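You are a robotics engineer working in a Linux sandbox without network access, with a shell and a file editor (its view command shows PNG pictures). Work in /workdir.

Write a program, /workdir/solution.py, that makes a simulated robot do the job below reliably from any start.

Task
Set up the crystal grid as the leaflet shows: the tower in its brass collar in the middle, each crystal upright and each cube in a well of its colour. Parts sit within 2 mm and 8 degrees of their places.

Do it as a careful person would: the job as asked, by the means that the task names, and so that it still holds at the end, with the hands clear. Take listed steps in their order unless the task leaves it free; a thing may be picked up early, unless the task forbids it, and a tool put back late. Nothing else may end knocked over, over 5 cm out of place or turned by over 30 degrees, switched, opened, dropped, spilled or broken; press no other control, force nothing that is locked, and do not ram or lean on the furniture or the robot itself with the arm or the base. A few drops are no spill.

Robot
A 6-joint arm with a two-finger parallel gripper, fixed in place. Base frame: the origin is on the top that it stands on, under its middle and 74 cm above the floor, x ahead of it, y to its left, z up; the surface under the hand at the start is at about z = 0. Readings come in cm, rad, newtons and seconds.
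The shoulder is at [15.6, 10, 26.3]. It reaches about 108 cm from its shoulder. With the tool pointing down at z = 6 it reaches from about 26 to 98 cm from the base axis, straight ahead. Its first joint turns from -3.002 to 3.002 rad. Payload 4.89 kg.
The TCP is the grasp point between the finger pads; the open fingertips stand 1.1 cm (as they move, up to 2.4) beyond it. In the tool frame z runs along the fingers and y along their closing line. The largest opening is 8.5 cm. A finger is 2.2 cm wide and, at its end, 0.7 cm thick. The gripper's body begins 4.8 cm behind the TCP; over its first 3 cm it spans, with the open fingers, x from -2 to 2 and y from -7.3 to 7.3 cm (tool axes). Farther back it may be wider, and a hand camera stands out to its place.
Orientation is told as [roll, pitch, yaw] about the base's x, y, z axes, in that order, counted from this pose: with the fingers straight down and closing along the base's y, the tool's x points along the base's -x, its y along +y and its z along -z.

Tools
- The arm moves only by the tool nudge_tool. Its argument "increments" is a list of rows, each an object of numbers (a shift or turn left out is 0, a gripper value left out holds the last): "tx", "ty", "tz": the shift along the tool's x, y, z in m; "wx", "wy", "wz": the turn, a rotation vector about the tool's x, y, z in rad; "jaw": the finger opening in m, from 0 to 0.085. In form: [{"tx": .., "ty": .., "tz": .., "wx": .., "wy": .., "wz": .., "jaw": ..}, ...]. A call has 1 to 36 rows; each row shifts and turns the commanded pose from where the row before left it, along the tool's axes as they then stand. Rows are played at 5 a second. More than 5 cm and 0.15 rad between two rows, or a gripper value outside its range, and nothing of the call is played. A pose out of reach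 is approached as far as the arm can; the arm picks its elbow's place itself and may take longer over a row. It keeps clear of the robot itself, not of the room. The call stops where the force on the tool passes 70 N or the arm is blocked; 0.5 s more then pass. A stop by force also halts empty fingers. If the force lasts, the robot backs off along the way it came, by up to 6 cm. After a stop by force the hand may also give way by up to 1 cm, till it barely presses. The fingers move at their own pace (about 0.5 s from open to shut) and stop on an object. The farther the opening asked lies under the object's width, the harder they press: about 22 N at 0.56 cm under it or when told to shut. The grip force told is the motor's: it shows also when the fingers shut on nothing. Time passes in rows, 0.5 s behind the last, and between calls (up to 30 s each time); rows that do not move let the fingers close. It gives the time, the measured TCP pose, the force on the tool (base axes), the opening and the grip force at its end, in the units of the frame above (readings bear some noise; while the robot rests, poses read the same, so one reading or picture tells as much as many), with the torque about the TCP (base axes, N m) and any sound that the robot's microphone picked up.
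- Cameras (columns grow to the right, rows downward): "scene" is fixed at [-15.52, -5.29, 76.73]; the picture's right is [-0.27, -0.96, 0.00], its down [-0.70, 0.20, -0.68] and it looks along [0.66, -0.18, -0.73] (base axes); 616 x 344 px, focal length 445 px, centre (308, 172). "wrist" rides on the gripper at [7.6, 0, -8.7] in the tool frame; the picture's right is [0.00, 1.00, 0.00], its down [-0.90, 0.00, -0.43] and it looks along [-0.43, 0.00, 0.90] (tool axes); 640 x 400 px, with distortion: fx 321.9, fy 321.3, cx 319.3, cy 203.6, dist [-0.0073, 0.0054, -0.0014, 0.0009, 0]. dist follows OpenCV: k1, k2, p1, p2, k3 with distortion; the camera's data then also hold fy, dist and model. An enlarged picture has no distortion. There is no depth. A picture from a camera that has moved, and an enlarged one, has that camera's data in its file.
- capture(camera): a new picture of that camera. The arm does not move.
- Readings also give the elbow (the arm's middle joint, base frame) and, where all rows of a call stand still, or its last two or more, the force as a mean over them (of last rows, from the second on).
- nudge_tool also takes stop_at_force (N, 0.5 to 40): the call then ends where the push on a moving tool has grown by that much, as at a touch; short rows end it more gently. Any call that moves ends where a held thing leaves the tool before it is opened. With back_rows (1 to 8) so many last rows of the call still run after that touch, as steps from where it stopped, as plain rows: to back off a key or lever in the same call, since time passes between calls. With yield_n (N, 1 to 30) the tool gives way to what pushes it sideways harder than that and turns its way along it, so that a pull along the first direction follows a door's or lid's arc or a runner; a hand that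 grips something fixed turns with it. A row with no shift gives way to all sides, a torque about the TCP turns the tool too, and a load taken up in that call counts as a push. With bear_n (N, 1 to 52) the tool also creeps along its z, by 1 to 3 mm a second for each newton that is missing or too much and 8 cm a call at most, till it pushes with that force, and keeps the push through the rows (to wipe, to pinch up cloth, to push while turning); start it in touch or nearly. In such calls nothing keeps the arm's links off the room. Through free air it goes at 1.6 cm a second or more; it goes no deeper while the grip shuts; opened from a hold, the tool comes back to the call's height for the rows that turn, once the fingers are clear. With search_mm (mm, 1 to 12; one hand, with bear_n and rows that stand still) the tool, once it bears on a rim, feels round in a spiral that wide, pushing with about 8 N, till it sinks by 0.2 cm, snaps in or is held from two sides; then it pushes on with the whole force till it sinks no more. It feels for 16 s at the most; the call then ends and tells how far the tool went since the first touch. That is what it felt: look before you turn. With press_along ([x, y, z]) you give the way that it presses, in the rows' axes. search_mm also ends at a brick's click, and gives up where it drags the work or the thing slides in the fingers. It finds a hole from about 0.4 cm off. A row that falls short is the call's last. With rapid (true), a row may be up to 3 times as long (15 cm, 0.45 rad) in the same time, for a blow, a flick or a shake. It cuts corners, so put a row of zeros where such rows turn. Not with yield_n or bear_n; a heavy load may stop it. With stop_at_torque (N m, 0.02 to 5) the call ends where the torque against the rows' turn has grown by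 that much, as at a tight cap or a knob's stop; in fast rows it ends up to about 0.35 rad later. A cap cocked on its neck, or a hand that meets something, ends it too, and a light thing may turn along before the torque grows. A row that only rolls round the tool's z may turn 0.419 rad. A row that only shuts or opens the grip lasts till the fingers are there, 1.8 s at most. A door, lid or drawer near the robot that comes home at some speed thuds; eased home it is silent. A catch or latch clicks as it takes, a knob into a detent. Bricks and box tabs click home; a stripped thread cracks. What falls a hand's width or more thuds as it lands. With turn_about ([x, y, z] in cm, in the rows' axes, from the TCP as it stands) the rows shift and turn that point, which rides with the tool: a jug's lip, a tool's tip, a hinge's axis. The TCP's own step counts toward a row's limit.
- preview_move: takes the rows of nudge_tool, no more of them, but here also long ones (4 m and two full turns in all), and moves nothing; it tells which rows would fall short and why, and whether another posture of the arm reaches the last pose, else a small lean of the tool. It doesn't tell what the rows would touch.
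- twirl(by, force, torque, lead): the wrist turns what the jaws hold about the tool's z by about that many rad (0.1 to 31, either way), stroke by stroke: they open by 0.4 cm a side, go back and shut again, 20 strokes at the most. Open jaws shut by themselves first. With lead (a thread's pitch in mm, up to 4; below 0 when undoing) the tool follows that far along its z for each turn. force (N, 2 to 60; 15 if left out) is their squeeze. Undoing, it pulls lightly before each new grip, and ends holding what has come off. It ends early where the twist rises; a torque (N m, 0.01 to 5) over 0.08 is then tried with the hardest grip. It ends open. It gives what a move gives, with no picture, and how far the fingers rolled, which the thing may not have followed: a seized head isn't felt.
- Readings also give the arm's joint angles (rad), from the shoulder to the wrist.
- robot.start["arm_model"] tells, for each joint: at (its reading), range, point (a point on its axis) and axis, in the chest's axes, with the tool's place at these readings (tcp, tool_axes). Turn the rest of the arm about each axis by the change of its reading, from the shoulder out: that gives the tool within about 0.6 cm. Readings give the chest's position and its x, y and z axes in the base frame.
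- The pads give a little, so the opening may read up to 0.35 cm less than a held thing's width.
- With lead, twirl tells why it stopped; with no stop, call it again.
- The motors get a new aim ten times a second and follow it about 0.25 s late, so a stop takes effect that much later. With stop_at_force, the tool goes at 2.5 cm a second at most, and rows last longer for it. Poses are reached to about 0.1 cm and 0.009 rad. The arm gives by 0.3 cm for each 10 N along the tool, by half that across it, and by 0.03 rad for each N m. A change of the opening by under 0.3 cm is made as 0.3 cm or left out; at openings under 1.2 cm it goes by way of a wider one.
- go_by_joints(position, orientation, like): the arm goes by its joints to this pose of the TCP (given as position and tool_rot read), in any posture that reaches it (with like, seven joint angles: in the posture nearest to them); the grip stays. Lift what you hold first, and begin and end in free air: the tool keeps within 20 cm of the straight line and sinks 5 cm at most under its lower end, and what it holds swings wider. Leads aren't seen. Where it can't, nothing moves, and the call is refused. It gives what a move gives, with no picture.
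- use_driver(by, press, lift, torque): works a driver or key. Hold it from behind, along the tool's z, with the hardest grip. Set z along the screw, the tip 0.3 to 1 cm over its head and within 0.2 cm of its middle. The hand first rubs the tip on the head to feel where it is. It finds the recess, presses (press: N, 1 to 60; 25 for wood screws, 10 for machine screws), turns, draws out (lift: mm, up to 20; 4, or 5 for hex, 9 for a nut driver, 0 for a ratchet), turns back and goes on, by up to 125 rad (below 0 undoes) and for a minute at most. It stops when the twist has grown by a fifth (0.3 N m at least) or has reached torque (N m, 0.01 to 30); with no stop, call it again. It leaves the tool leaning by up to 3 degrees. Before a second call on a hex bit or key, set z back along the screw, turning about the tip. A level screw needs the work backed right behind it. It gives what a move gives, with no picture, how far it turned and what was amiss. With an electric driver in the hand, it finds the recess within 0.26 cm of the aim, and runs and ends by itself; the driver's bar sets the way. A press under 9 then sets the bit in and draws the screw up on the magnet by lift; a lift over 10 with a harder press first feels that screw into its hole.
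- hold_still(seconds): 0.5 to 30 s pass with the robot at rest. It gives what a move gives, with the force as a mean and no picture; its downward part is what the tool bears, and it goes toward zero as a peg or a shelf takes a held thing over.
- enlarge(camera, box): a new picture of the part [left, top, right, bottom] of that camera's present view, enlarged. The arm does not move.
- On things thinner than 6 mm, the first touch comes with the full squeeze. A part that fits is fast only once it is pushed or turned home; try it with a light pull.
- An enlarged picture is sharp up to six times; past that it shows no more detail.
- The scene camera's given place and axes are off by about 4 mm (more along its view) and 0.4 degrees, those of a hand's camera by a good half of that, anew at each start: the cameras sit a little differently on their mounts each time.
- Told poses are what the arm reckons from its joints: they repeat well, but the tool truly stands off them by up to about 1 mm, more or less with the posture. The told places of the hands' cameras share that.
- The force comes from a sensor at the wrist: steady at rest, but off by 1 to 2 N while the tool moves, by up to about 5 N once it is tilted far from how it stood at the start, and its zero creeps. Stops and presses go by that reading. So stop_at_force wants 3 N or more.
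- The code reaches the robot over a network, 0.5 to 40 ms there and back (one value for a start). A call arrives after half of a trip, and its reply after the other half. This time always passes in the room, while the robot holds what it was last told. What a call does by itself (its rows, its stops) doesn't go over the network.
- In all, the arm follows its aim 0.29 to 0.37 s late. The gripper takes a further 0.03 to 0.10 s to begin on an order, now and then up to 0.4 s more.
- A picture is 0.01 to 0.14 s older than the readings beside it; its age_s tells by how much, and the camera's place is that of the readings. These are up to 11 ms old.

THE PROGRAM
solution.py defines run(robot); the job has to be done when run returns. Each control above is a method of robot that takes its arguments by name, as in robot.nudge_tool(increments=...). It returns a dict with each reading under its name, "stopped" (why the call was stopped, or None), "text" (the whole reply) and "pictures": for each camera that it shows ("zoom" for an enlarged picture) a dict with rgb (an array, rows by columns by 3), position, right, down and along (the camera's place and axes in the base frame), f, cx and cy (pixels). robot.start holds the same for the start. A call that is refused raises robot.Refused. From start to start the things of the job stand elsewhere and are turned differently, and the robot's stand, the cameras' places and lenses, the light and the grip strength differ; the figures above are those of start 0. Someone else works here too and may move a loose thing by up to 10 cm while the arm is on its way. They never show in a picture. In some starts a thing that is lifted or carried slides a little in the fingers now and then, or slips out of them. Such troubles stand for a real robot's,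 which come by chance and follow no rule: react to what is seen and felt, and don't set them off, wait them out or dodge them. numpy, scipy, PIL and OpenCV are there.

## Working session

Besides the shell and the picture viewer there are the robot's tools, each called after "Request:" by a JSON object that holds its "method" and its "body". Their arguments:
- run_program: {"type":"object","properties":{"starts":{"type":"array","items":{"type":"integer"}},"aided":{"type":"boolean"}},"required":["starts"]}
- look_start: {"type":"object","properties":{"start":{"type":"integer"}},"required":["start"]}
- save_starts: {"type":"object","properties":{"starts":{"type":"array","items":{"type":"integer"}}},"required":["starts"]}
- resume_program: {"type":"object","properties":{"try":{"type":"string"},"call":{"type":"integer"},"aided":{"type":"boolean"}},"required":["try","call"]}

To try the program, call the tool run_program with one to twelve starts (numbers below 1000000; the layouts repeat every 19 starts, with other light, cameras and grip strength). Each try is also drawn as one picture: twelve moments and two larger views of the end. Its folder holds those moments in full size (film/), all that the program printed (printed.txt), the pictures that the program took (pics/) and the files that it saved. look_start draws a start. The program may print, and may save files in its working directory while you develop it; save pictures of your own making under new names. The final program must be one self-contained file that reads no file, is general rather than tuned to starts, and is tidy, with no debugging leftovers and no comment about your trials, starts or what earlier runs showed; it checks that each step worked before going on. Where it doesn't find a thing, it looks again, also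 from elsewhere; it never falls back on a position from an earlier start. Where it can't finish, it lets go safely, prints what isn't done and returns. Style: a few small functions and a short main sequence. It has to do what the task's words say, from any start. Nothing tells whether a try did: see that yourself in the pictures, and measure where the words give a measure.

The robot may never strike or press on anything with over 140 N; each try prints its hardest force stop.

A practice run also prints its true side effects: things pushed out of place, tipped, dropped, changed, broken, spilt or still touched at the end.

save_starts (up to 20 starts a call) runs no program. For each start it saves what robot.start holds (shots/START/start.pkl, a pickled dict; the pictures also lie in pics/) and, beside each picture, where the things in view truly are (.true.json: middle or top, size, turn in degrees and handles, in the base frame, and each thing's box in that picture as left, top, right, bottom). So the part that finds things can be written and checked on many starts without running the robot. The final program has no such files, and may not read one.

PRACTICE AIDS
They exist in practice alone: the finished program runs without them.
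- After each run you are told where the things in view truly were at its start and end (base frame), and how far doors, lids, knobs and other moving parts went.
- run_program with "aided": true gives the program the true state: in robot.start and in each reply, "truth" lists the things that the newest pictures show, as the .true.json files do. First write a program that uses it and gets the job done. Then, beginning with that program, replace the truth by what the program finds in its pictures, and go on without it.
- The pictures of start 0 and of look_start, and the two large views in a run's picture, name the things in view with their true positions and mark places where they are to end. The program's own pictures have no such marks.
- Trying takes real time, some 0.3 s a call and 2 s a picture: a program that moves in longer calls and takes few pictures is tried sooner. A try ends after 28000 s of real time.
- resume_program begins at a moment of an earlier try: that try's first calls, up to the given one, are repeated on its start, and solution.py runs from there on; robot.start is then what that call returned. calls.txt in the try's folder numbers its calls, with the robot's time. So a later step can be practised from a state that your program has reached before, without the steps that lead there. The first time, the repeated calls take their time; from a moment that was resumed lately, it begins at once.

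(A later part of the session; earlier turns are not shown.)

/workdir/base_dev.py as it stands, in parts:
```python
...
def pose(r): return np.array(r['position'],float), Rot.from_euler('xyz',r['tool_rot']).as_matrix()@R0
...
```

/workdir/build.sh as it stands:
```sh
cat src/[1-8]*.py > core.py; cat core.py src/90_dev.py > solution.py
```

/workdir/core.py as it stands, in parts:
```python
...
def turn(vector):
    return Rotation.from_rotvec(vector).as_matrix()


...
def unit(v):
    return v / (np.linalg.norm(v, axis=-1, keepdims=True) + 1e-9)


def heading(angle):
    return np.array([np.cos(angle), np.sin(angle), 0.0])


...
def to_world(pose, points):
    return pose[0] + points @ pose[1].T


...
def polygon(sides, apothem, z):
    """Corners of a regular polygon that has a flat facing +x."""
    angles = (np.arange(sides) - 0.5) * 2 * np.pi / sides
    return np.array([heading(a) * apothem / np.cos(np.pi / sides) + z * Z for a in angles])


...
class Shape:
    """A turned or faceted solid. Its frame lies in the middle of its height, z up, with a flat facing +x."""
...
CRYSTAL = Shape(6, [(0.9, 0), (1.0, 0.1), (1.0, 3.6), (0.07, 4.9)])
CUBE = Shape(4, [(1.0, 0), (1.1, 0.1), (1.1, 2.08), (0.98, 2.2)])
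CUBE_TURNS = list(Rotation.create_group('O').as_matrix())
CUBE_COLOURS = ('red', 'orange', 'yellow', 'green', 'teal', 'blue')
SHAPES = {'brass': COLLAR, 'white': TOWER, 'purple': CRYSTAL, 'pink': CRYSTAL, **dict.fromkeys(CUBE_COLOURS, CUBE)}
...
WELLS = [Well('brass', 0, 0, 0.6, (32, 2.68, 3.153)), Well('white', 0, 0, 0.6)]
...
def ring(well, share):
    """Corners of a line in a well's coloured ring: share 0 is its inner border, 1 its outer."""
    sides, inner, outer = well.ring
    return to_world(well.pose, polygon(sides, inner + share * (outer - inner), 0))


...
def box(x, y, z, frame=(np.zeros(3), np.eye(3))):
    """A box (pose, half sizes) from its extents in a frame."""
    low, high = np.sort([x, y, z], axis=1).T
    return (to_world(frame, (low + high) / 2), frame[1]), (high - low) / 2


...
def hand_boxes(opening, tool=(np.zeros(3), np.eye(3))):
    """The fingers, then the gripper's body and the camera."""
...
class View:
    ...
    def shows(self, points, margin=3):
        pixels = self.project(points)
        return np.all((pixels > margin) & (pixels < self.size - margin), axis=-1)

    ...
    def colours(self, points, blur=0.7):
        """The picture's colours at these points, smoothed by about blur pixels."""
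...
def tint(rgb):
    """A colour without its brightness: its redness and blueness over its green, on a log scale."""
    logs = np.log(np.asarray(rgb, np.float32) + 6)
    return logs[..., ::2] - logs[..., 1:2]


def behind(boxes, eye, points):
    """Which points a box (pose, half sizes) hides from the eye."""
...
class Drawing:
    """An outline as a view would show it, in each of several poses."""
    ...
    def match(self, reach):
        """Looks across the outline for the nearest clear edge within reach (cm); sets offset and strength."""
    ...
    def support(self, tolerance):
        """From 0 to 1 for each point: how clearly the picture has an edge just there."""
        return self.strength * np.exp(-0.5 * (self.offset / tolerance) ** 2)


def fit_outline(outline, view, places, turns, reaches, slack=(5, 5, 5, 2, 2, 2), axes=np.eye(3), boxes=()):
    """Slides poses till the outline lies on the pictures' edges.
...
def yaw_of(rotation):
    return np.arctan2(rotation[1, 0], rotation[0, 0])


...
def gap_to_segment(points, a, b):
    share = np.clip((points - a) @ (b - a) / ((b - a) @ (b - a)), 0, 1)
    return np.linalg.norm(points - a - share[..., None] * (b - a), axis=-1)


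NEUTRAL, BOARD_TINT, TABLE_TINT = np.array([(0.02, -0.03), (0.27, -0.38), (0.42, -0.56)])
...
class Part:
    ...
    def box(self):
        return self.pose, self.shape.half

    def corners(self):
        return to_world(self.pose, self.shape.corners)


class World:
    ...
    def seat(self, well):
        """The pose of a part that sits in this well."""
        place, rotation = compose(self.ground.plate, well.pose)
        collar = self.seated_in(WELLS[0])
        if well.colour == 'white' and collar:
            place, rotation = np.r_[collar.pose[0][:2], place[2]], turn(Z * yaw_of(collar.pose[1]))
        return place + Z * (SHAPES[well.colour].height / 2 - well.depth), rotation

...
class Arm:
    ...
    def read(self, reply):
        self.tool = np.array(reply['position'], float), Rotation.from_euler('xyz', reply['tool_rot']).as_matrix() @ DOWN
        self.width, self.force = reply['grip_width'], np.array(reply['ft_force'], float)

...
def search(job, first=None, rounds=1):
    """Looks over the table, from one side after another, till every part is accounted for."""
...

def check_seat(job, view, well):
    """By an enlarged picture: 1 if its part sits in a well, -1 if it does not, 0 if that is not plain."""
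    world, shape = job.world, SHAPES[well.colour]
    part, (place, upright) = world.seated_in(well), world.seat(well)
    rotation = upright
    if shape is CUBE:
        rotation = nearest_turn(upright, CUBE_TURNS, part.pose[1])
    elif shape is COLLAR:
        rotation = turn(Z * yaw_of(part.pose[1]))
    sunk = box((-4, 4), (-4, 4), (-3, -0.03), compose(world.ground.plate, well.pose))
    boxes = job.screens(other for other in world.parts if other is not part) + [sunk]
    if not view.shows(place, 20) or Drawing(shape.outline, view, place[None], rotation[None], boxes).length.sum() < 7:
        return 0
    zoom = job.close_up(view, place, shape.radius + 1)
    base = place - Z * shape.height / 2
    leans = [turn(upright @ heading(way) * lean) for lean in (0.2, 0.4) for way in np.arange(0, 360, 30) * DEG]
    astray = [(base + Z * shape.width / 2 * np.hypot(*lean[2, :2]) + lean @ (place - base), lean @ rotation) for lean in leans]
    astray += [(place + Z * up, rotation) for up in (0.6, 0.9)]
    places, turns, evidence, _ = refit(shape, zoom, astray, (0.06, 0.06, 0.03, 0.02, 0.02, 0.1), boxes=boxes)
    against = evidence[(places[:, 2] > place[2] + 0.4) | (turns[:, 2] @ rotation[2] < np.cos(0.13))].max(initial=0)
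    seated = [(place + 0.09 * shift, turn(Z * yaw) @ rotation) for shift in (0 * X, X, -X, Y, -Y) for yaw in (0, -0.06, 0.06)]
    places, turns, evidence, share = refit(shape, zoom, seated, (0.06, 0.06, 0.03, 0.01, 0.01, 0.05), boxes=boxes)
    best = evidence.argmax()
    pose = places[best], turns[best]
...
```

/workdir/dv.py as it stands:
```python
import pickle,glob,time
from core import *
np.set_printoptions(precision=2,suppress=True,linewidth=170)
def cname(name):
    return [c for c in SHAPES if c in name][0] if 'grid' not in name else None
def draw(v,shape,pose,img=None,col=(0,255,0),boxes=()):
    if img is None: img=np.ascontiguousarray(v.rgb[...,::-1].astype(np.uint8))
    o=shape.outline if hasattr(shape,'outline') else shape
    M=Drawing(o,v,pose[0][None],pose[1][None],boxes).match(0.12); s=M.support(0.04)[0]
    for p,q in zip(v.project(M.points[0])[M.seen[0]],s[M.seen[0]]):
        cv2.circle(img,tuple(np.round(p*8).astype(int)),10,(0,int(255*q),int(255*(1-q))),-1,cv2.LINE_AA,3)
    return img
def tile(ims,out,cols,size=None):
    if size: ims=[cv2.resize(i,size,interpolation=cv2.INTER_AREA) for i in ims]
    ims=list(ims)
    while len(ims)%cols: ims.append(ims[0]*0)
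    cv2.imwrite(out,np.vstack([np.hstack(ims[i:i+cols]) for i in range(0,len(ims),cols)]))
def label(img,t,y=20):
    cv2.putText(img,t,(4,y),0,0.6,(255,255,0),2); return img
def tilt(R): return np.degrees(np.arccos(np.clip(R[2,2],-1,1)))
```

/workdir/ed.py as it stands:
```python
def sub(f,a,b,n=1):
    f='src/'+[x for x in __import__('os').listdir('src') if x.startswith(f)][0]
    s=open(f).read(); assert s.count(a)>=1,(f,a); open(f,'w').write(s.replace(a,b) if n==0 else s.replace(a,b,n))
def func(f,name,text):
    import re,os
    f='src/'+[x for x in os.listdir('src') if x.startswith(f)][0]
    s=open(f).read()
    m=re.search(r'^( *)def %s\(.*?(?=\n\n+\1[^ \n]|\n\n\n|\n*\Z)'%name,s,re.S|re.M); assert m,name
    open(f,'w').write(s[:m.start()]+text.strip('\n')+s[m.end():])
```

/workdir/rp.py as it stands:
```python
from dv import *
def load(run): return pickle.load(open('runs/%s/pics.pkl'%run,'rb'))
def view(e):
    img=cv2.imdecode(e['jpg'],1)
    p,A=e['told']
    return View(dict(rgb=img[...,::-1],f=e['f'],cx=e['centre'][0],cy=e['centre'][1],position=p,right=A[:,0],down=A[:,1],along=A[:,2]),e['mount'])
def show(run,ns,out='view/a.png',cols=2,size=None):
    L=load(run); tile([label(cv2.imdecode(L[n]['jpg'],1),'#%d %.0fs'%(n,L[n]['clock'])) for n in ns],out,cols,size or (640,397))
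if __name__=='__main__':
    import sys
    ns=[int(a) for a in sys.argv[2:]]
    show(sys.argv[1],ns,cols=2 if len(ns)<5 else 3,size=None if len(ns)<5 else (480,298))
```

```bash
cd /workdir && cat > t_fill.py <<'E'
from rp import *
import sys,glob
def filled(view,pose,cast):
    top=pose[0]+Z*1.1+np.vstack([polygon(4,a,0) for a in (0.15,0.3,0.45,0.6,0.75)]+[polygon(8,a,0) for a in (0.3,0.5,0.7)])@turn(Z*yaw_of(pose[1])).T
    rgb=view.colours(top,1.0); viv=gap_to_segment(tint(rgb)-cast,NEUTRAL,TABLE_TINT)
    return np.mean((viv>0.2)|(rgb.max(1)>110)), np.percentile(viv,30), np.percentile(rgb.max(1),30)
R={0:[],1:[]}
for d in sorted(glob.glob('runs/020*')+glob.glob('runs/014*')):
    L=pickle.load(open(d+'/pics.pkl','rb'))
    for n,e in enumerate(L):
        if e['plate'] is None or e['f']>400 or n<3: continue
        W=World(e['plate']); v=view(e)
        if np.linalg.norm(v.eye-e['plate'][0])>42 or e['load']: continue
        for k in range(8,14):
            well=WELLS[k]; seat=W.seat(well); full=any(w==k for c,p,w in e['parts'])
            boxes=W.ground.fixtures+hand_boxes(e['width'],e['tool'])[:-3]+[(p,SHAPES[c].half) for c,p,w in e['parts'] if w!=k]
            pts=to_world(seat,CUBE.corners[-4:])
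            if not v.shows(pts,10).all() or behind(boxes,v.eye,np.vstack([pts,pts.mean(0)])).any(): continue
            R[int(full)].append((*filled(v,seat,e['cast']),d,n,well.colour))
for k,r in R.items():
    a=np.array([x[:3] for x in r]); print(k,len(a)); print(np.percentile(a,[0,0.5,2,10,50,90,98,99.5,100],axis=0).T)
    print(*sorted(r,reverse=not k)[:10],sep='\n')
E
python t_fill.py
```

```text
0 940
[[  0.     0.     0.     0.11   0.48   0.73   0.93   1.     1.  ]
 [  0.01   0.04   0.05   0.07   0.11   0.21   0.34   0.48   0.86]
 [ 12.94  17.77  22.78  29.88  45.53  74.66 104.94 129.29 184.02]]
(np.float64(1.0), np.float64(0.856450279831299), np.float32(114.080956), 'runs/020_start36', 141, 'green')
(np.float64(1.0), np.float64(0.6827061660816115), np.float32(29.830385), 'runs/014_start16', 91, 'green')
(np.float64(1.0), np.float64(0.5156664841490107), np.float32(146.45056), 'runs/020_start23', 103, 'blue')
(np.float64(1.0), np.float64(0.4539816073125335), np.float32(116.711555), 'runs/014_start11', 69, 'green')
(np.float64(1.0), np.float64(0.4052261906246472), np.float32(104.58892), 'runs/020_start30', 73, 'green')
(np.float64(1.0), np.float64(0.34094816472304945), np.float32(122.90732), 'runs/014_start15', 78, 'yellow')
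(np.float64(1.0), np.float64(0.19283562820613798), np.float32(121.25571), 'runs/014_start16', 36, 'blue')
(np.float64(1.0), np.float64(0.06309578967545765), np.float32(127.757034), 'runs/020_start35', 49, 'red')
(np.float64(1.0), np.float64(0.05480024674054521), np.float32(148.98763), 'runs/020_start35', 84, 'teal')
(np.float64(1.0), np.float64(0.0050936095866472835), np.float32(184.02127), 'runs/020_start20', 72, 'yellow')
1 635
[[  0.98   1.     1.     1.     1.     1.     1.     1.     1.  ]
 [  0.01   0.02   0.21   0.33   0.65   0.91   1.01   1.05   1.11]
 [ 68.25  75.21  85.45 103.2  147.17 198.73 232.52 244.15 254.19]]
(np.float64(0.9772727272727273), np.float64(0.3096706736514055), np.float32(114.14011), 'runs/014_start18', 157, 'teal')
(np.float64(1.0), np.float64(0.010616859712077414), np.float32(191.26883), 'runs/014_start7', 129, 'teal')
(np.float64(1.0), np.float64(0.014378979387181164), np.float32(209.58069), 'runs/020_start24', 111, 'teal')
(np.float64(1.0), np.float64(0.018609985219423704), np.float32(237.87273), 'runs/014_start8', 123, 'orange')
(np.float64(1.0), np.float64(0.02310547415711324), np.float32(164.69757), 'runs/014_start18', 157, 'yellow')
(np.float64(1.0), np.float64(0.027546977417850924), np.float32(212.15814), 'runs/014_start15', 120, 'teal')
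(np.float64(1.0), np.float64(0.05807283742589766), np.float32(254.18933), 'runs/014_start6', 81, 'teal')
(np.float64(1.0), np.float64(0.13810264320678797), np.float32(202.76376), 'runs/020_start23', 122, 'yellow')
(np.float64(1.0), np.float64(0.16577745365556096), np.float32(173.0449), 'runs/020_start30', 155, 'teal')
(np.float64(1.0), np.float64(0.1744339086577369), np.float32(206.97838), 'runs/020_start24', 125, 'yellow')
```

```bash
cd /workdir && python - <<'E'
import re
s=open('t_fill.py').read()
s=s.replace("def filled(view,pose,cast):","def filled(view,pose,cast,W,well):").replace("filled(v,seat,e['cast'])","filled(v,seat,e['cast'],W,well)")
s=s.replace("    return np.mean((viv>0.2)|(rgb.max(1)>110)), np.percentile(viv,30), np.percentile(rgb.max(1),30)",
"""    r=to_world(W.ground.plate,ring(well,0.55)); r=np.vstack([r,(r+np.roll(r,1,0))/2]); rb=view.colours(r,1.0)
    return np.percentile(rgb.max(1),15)/np.median(rb.max(1)), np.percentile(rgb.max(1),15)/np.percentile(rgb.max(1),85), np.percentile(rgb.max(1),15)/np.max(rb.max(1))""")
open('t_fill.py','w').write(s)
E
python t_fill.py | sed 's/np.float[0-9]*//g'
```

```text
0 940
[[0.07 0.09 0.1  0.13 0.19 0.41 0.67 0.91 1.24]
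 [0.07 0.09 0.11 0.14 0.27 0.62 0.75 0.88 0.98]
 [0.07 0.08 0.09 0.12 0.19 0.38 0.6  0.82 1.12]]
((1.2430557), (0.9549172), (1.0183284), 'runs/020_start23', 103, 'blue')
((1.1968833), (0.92414147), (1.1246789), 'runs/020_start35', 84, 'teal')
((1.0912781), (0.9755575), (1.0391185), 'runs/020_start36', 141, 'green')
((0.9883593), (0.78555673), (0.8852273), 'runs/014_start16', 91, 'orange')
((0.950292), (0.9050578), (0.8227141), 'runs/020_start20', 72, 'yellow')
((0.8914485), (0.6410477), (0.8162722), 'runs/020_start30', 73, 'green')
((0.8802644), (0.6383258), (0.79375064), 'runs/014_start11', 69, 'green')
((0.8036292), (0.8479982), (0.75833344), 'runs/020_start35', 88, 'green')
((0.7942672), (0.7379178), (0.6975074), 'runs/014_start16', 33, 'green')
((0.74111384), (0.7532199), (0.7165156), 'runs/014_start16', 38, 'red')
1 635
[[0.88 0.93 0.96 1.02 1.09 1.24 1.35 1.48 1.84]
 [0.61 0.79 0.85 0.92 0.96 0.98 0.98 0.99 1.  ]
 [0.61 0.72 0.76 0.85 0.97 1.01 1.07 1.12 1.34]]
((0.8771838), (0.95922), (0.7160874), 'runs/014_start9', 97, 'teal')
((0.89116025), (0.9374543), (0.73871034), 'runs/014_start10', 102, 'teal')
((0.900811), (0.94591534), (0.7267988), 'runs/020_start29', 115, 'teal')
((0.9289961), (0.94106835), (0.73900986), 'runs/014_start16', 113, 'teal')
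((0.9400967), (0.9620592), (0.8585365), 'runs/014_start15', 106, 'blue')
((0.94041455), (0.9274045), (0.75919724), 'runs/014_start9', 186, 'teal')
((0.94503635), (0.9470227), (0.7386328), 'runs/020_start30', 98, 'teal')
((0.9510933), (0.8791537), (0.8218235), 'runs/020_start37', 154, 'yellow')
((0.95192313), (0.93504554), (0.72165585), 'runs/014_start12', 87, 'teal')
((0.9521372), (0.9614503), (0.78078115), 'runs/020_start20', 93, 'teal')
```

```bash
cd /workdir && python - <<'E'
from ed import *
sub('80','''def check_seat(''','''def is_hollow(world, view, well):
    """Whether it is darker where a well's cube would have its top than on the ring round it, as in an empty well."""
    top = np.vstack([polygon(8, apothem, CUBE.height / 2) for apothem in (0.2, 0.4, 0.6, 0.75)])
    inside = view.colours(to_world(world.seat(well), top), 1.0).max(1)
    around = view.colours(to_world(world.ground.plate, ring(well, 0.55)), 1.0).max(1)
    return np.percentile(inside, 15) < 0.72 * np.median(around)


def check_seat(''')
sub('80','''    base = place - Z * shape.height / 2
''','''    if shape is CUBE and is_hollow(world, zoom, well) and not behind(boxes, view.eye, place + Z * shape.half):
        return -1
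    base = place - Z * shape.height / 2
''')
E
grep -n "def behind" -A10 src/20_view.py | head -3; sh build.sh; python - <<'E'
from core import *
print(behind([box((0,1),(0,1),(0,1))],np.array([.5,.5,5]),np.array([.5,.5,-1])))
E
```

```text
55:def behind(boxes, eye, points):
56-    """Which points a box (pose, half sizes) hides from the eye."""
57-    hidden = np.zeros(points.shape[:-1], bool)
True
```

```bash
cd /workdir && python - <<'E'
from ed import *
func('80','is_hollow','''
def is_hollow(world, view, well, boxes):
    """Whether it is darker where a well's cube would have its top than on the ring round it, as in an empty well."""
    top = to_world(world.seat(well), np.vstack([polygon(8, apothem, CUBE.height / 2) for apothem in (0.2, 0.4, 0.6, 0.75)]))
    inside = view.colours(top, 1.0).max(1)
    around = view.colours(to_world(world.ground.plate, ring(well, 0.55)), 1.0).max(1)
    return np.mean((inside < 0.72 * np.median(around)) & ~behind(boxes, view.eye, top)) > 0.15
''')
sub('80',"is_hollow(world, zoom, well) and not behind(boxes, view.eye, place + Z * shape.half):","is_hollow(world, zoom, well, boxes):")
E
sh build.sh; cat t_flip.py; cat > t_ch.py <<'E'
from rp import *
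import re,glob
S=[]
for d in sorted(glob.glob('runs/020*')+glob.glob('runs/014*')):
    L=pickle.load(open(d+'/pics.pkl','rb'))
    tr=[e['truth'] for e in L if e.get('truth') and sum(abs(t['centre'][2]-3.1)<0.25 for t in e['truth'])>=5]
    flipped={cname(t['name']) for t in (tr[-1] if tr else []) if t.get('tilt',0)>150}
    for l in open(d+'/log.txt'):
        m=re.search(r' id #(\d+) \w+ .*-> (\w+) \[(.*?)\]',l)
        if not m or m[2] not in CUBE_COLOURS: continue
        n=int(m[1]); e=L[n]; place=np.array(m[3].split(),float)
        nxt=[p for x in L[n+1:n+12] for c,p,w in x['parts'] if c==m[2] and np.linalg.norm(p[0]-place)<0.02]
        t=[t for t in e['truth'] if m[2] in t['name']]
        if not nxt or not t: continue
        pose=nxt[0]
        if m[2] in flipped and (t[0]['tilt']>45): pose=pose[0],pose[1]@turn(X*np.pi)
        S.append(dict(run=d[5:],n=n,e={k:e[k] for k in ('jpg','told','f','centre','mount','tool','width')},pose=pose,tilt=t[0]['tilt'],colour=m[2]))
pickle.dump(S,open('cubes.pkl','wb'))
print(len(S),np.unique([round(s['tilt']/30)*30 for s in S],return_counts=True))
E
python t_ch.py
```

```text
from dv import *
C=pickle.load(open('calib.pkl','rb')); R={'near':[],'far':[]}
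for f,(m,P) in C.items():
    L=pickle.load(open(f,'rb')); G=Ground(P)
    for e in L:
        if e['tag'] not in('near','far') or 'cube' not in e['target']['name']: continue
        t=e['target']; v=View(e['pic'],m)
        p,ev,sh=fit_loose_part(CUBE,v,v.project(np.array(t['centre'])),G)
        Rr=p[1]
        if t['tilt']<60:
            if Rr[2,2]<0: Rr=Rr@turn(X*np.pi)
        else:
            loc=to_local(P,p[0]); out=P[1]@(X*np.sign(loc[0]) if abs(loc[0])-36>abs(loc[1])-13 else Y*np.sign(loc[1]))
            if Rr[:,2]@out<0: Rr=Rr@turn(X*np.pi)
        ts=np.array([Rr,Rr@turn(X*np.pi)]); ps=np.array([p[0],p[0]])
        ps,ts=fit_outline(CUBE.outline,v,ps,ts,(0.08,0.07,0.06,0.06,0.06),(1,1,1,.1,.1,.1))
        D=Drawing(CUBE.outline,v,ps,ts).match(0.07); sc=[(D.support(tol)*D.length).sum(1)@[1,-1] for tol in(0.007,0.01,0.015)]
        R[e['tag']].append(sc)
        if t['tilt']>0 or sc[1]<0.3: print(f[9:-8],e['tag'],t['name'],t['tilt'],np.array(sc),(Rr[:,2]@out).round(2) if t['tilt']>60 else '')
for k,r in R.items(): print(k,np.mean(r,0),np.std(r,0),(np.array(r)<0).sum(0),len(r))
229 (array([  0,  30,  60,  90, 180]), array([170,   9,   1,  48,   1]))
```

```bash
cd /workdir && cat > t_ch2.py <<'E'
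from rp import *
S=pickle.load(open('cubes.pkl','rb'))
# brightness profile along the cube's z on its upward side face (lying) 
ims=[]
for s in [s for s in S if s['tilt']>80]:
    v=view(s['e']); 
    if np.linalg.norm(v.eye-s['pose'][0])>23: continue
    p,R=s['pose']
    k=np.argmax([ (R@heading(a))[2] for a in np.arange(4)*np.pi/2]); n=R@heading(k*np.pi/2); z=R[:,2]; w=np.cross(n,z)
    u=np.linspace(-1.45,1.45,290)
    G=p+n*1.1+u[None,:,None]*z+u[:,None,None]*w
    im=np.clip(v.colours(G,0.5),0,255).astype(np.uint8)[...,::-1].copy()
    ims.append(label(im,'%s %d %.1f'%(s['run'][2:].replace('start',''),s['n'],unit(v.eye-p)@z)))
print(len(ims)); tile(ims[:20],'view/a.png',5)
E
python t_ch2.py
```

```text
28
```

View /workdir/view/a.png

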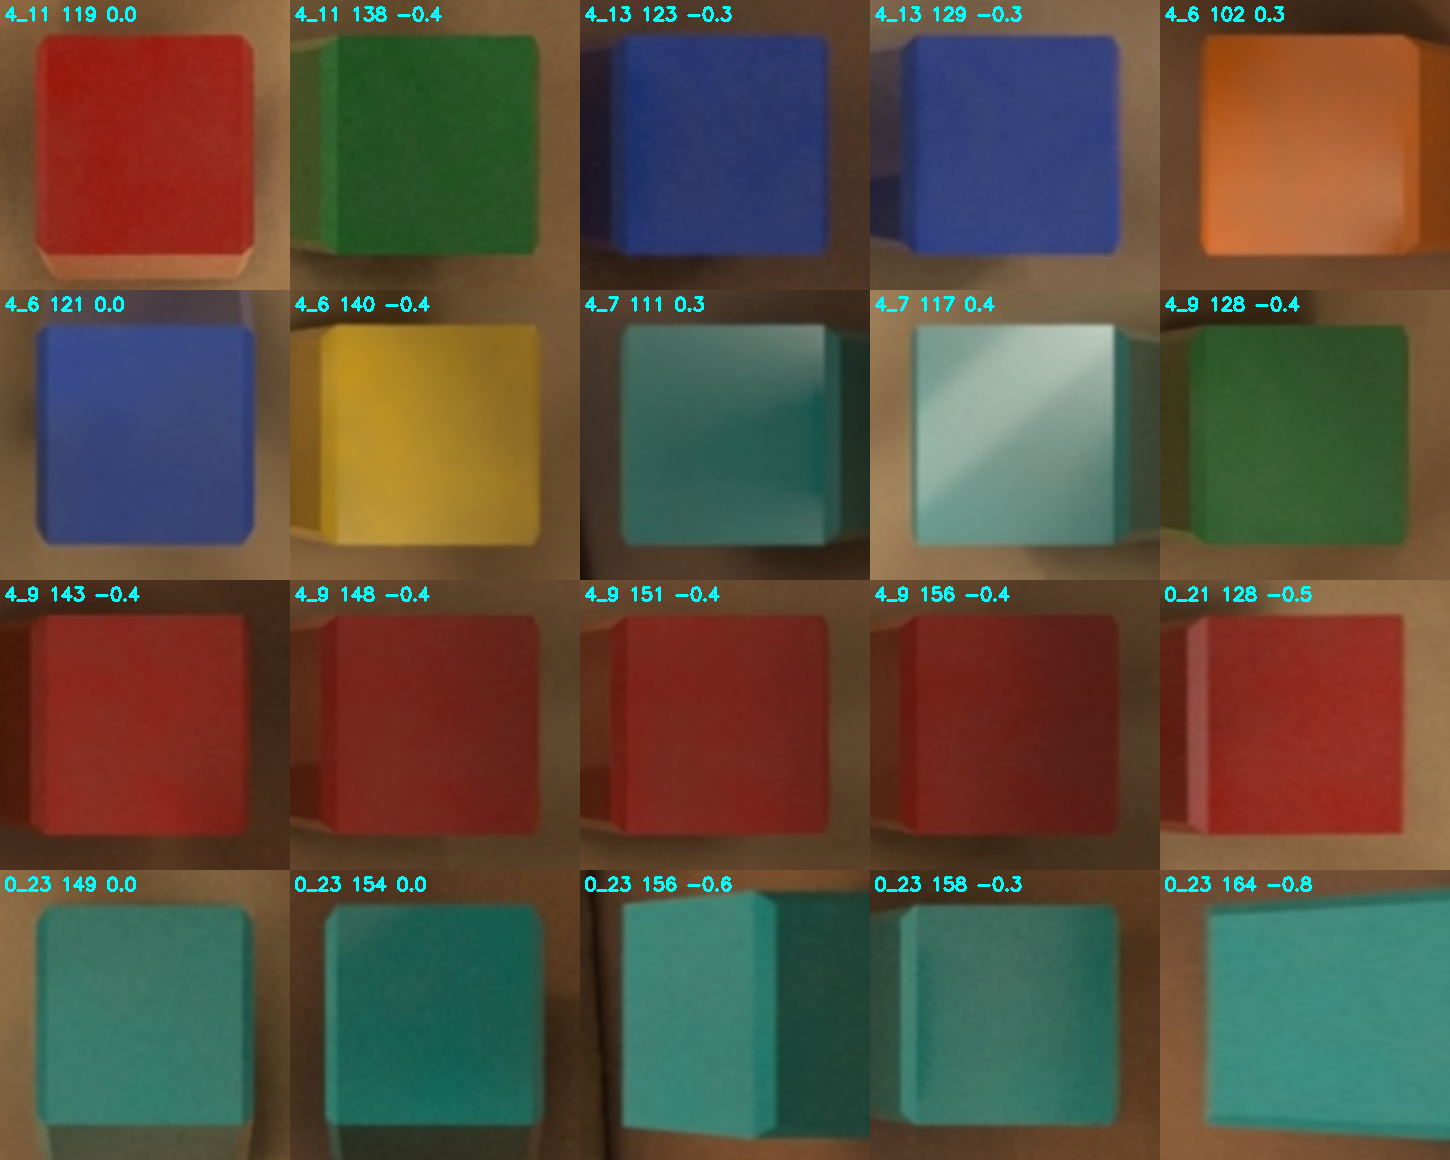

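```bash
cd /workdir && cat > t_ch3.py <<'E'
from rp import *
S=[s for s in pickle.load(open('cubes.pkl','rb')) if s['tilt']>80 and s['tilt']<100]
V=[view(s['e']) for s in S]
cs=(0.09,0.10,0.11,0.12,0.13,0.14)
T=np.zeros((6,6))
for i,cb in enumerate(cs):
  for j,ct in enumerate(cs):
    sh=Shape(4,[(1.1-cb,0),(1.1,cb),(1.1,2.2-ct),(1.1-ct,2.2)])
    for s,v in zip(S,V):
        if np.linalg.norm(v.eye-s['pose'][0])>23: continue
        ps,ts=fit_outline(sh.outline,v,s['pose'][0][None],s['pose'][1][None],(0.08,0.06,0.05,0.05),(1,1,1,.1,.1,.1))
        D=Drawing(sh.outline,v,ps,ts).match(0.05); T[i,j]+=(D.support(0.01)*D.length).sum()
print(T.round(0))
E
python t_ch3.py
```

```text
[[223. 237. 256. 270. 267. 255.]
 [246. 262. 280. 293. 289. 276.]
 [277. 292. 311. 321. 316. 303.]
 [294. 311. 328. 338. 332. 315.]
 [287. 303. 320. 328. 319. 303.]
 [265. 277. 293. 299. 290. 274.]]
```

```bash
cd /workdir && python - <<'E'
from ed import *
sub('10',"CUBE = Shape(4, [(1.0, 0), (1.1, 0.1), (1.1, 2.08), (0.98, 2.2)])","CUBE = Shape(4, [(0.98, 0), (1.1, 0.12), (1.1, 2.08), (0.98, 2.2)])")
E
sh build.sh; python t_plan.py
```

```text
start11 2s ['purple SPOT 4.9 t35/55', 'green 2.6 t11/24', 'red SPOT 4.0 t12/12', 'red SPOT 5.1 t35/55']
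start2 3s ['white SPOT 1.9 t0/0', 'white SPOT 4.1 t55/35', 'red SPOT 4.2 t12/12', 'red SPOT 6.3 t35/55']
start6 4s ['purple 2.9 t12/12', 'pink 2.8 t12/12', 'teal 2.9 t24/24', 'orange SPOT 2.8 t0/0', 'orange SPOT 4.7 t35/55', 'blue SPOT 2.5 t0/0', 'blue SPOT 5.0 t35/55', 'yellow SPOT 2.4 t0/0', 'yellow SPOT 4.5 t45/45']
start0 1s []
start1 2s ['pink SPOT 4.6 t20/20', 'pink SPOT 4.8 t35/55']
start10 2s ['pink SPOT 2.1 t0/0', 'pink SPOT 5.5 t35/55']
start12 2s ['blue SPOT 2.6 t23/35']
start14 2s ['purple SPOT 2.6 t0/0', 'purple SPOT 5.4 t35/55']
start17 4s ['red SPOT 3.8 t12/12', 'red SPOT 2.4 t0/0', 'red SPOT 2.1 t0/0', 'red SPOT 5.1 t45/45', 'green SPOT 2.6 t0/0', 'green SPOT 5.2 t35/55']
start4 1s []
start5 2s ['purple SPOT 4.7 t55/35', 'pink SPOT 4.5 t20/20', 'pink SPOT 4.8 t35/55', 'teal 3.3 t20/35']
start8 2s ['purple SPOT 4.6 t55/35']
```

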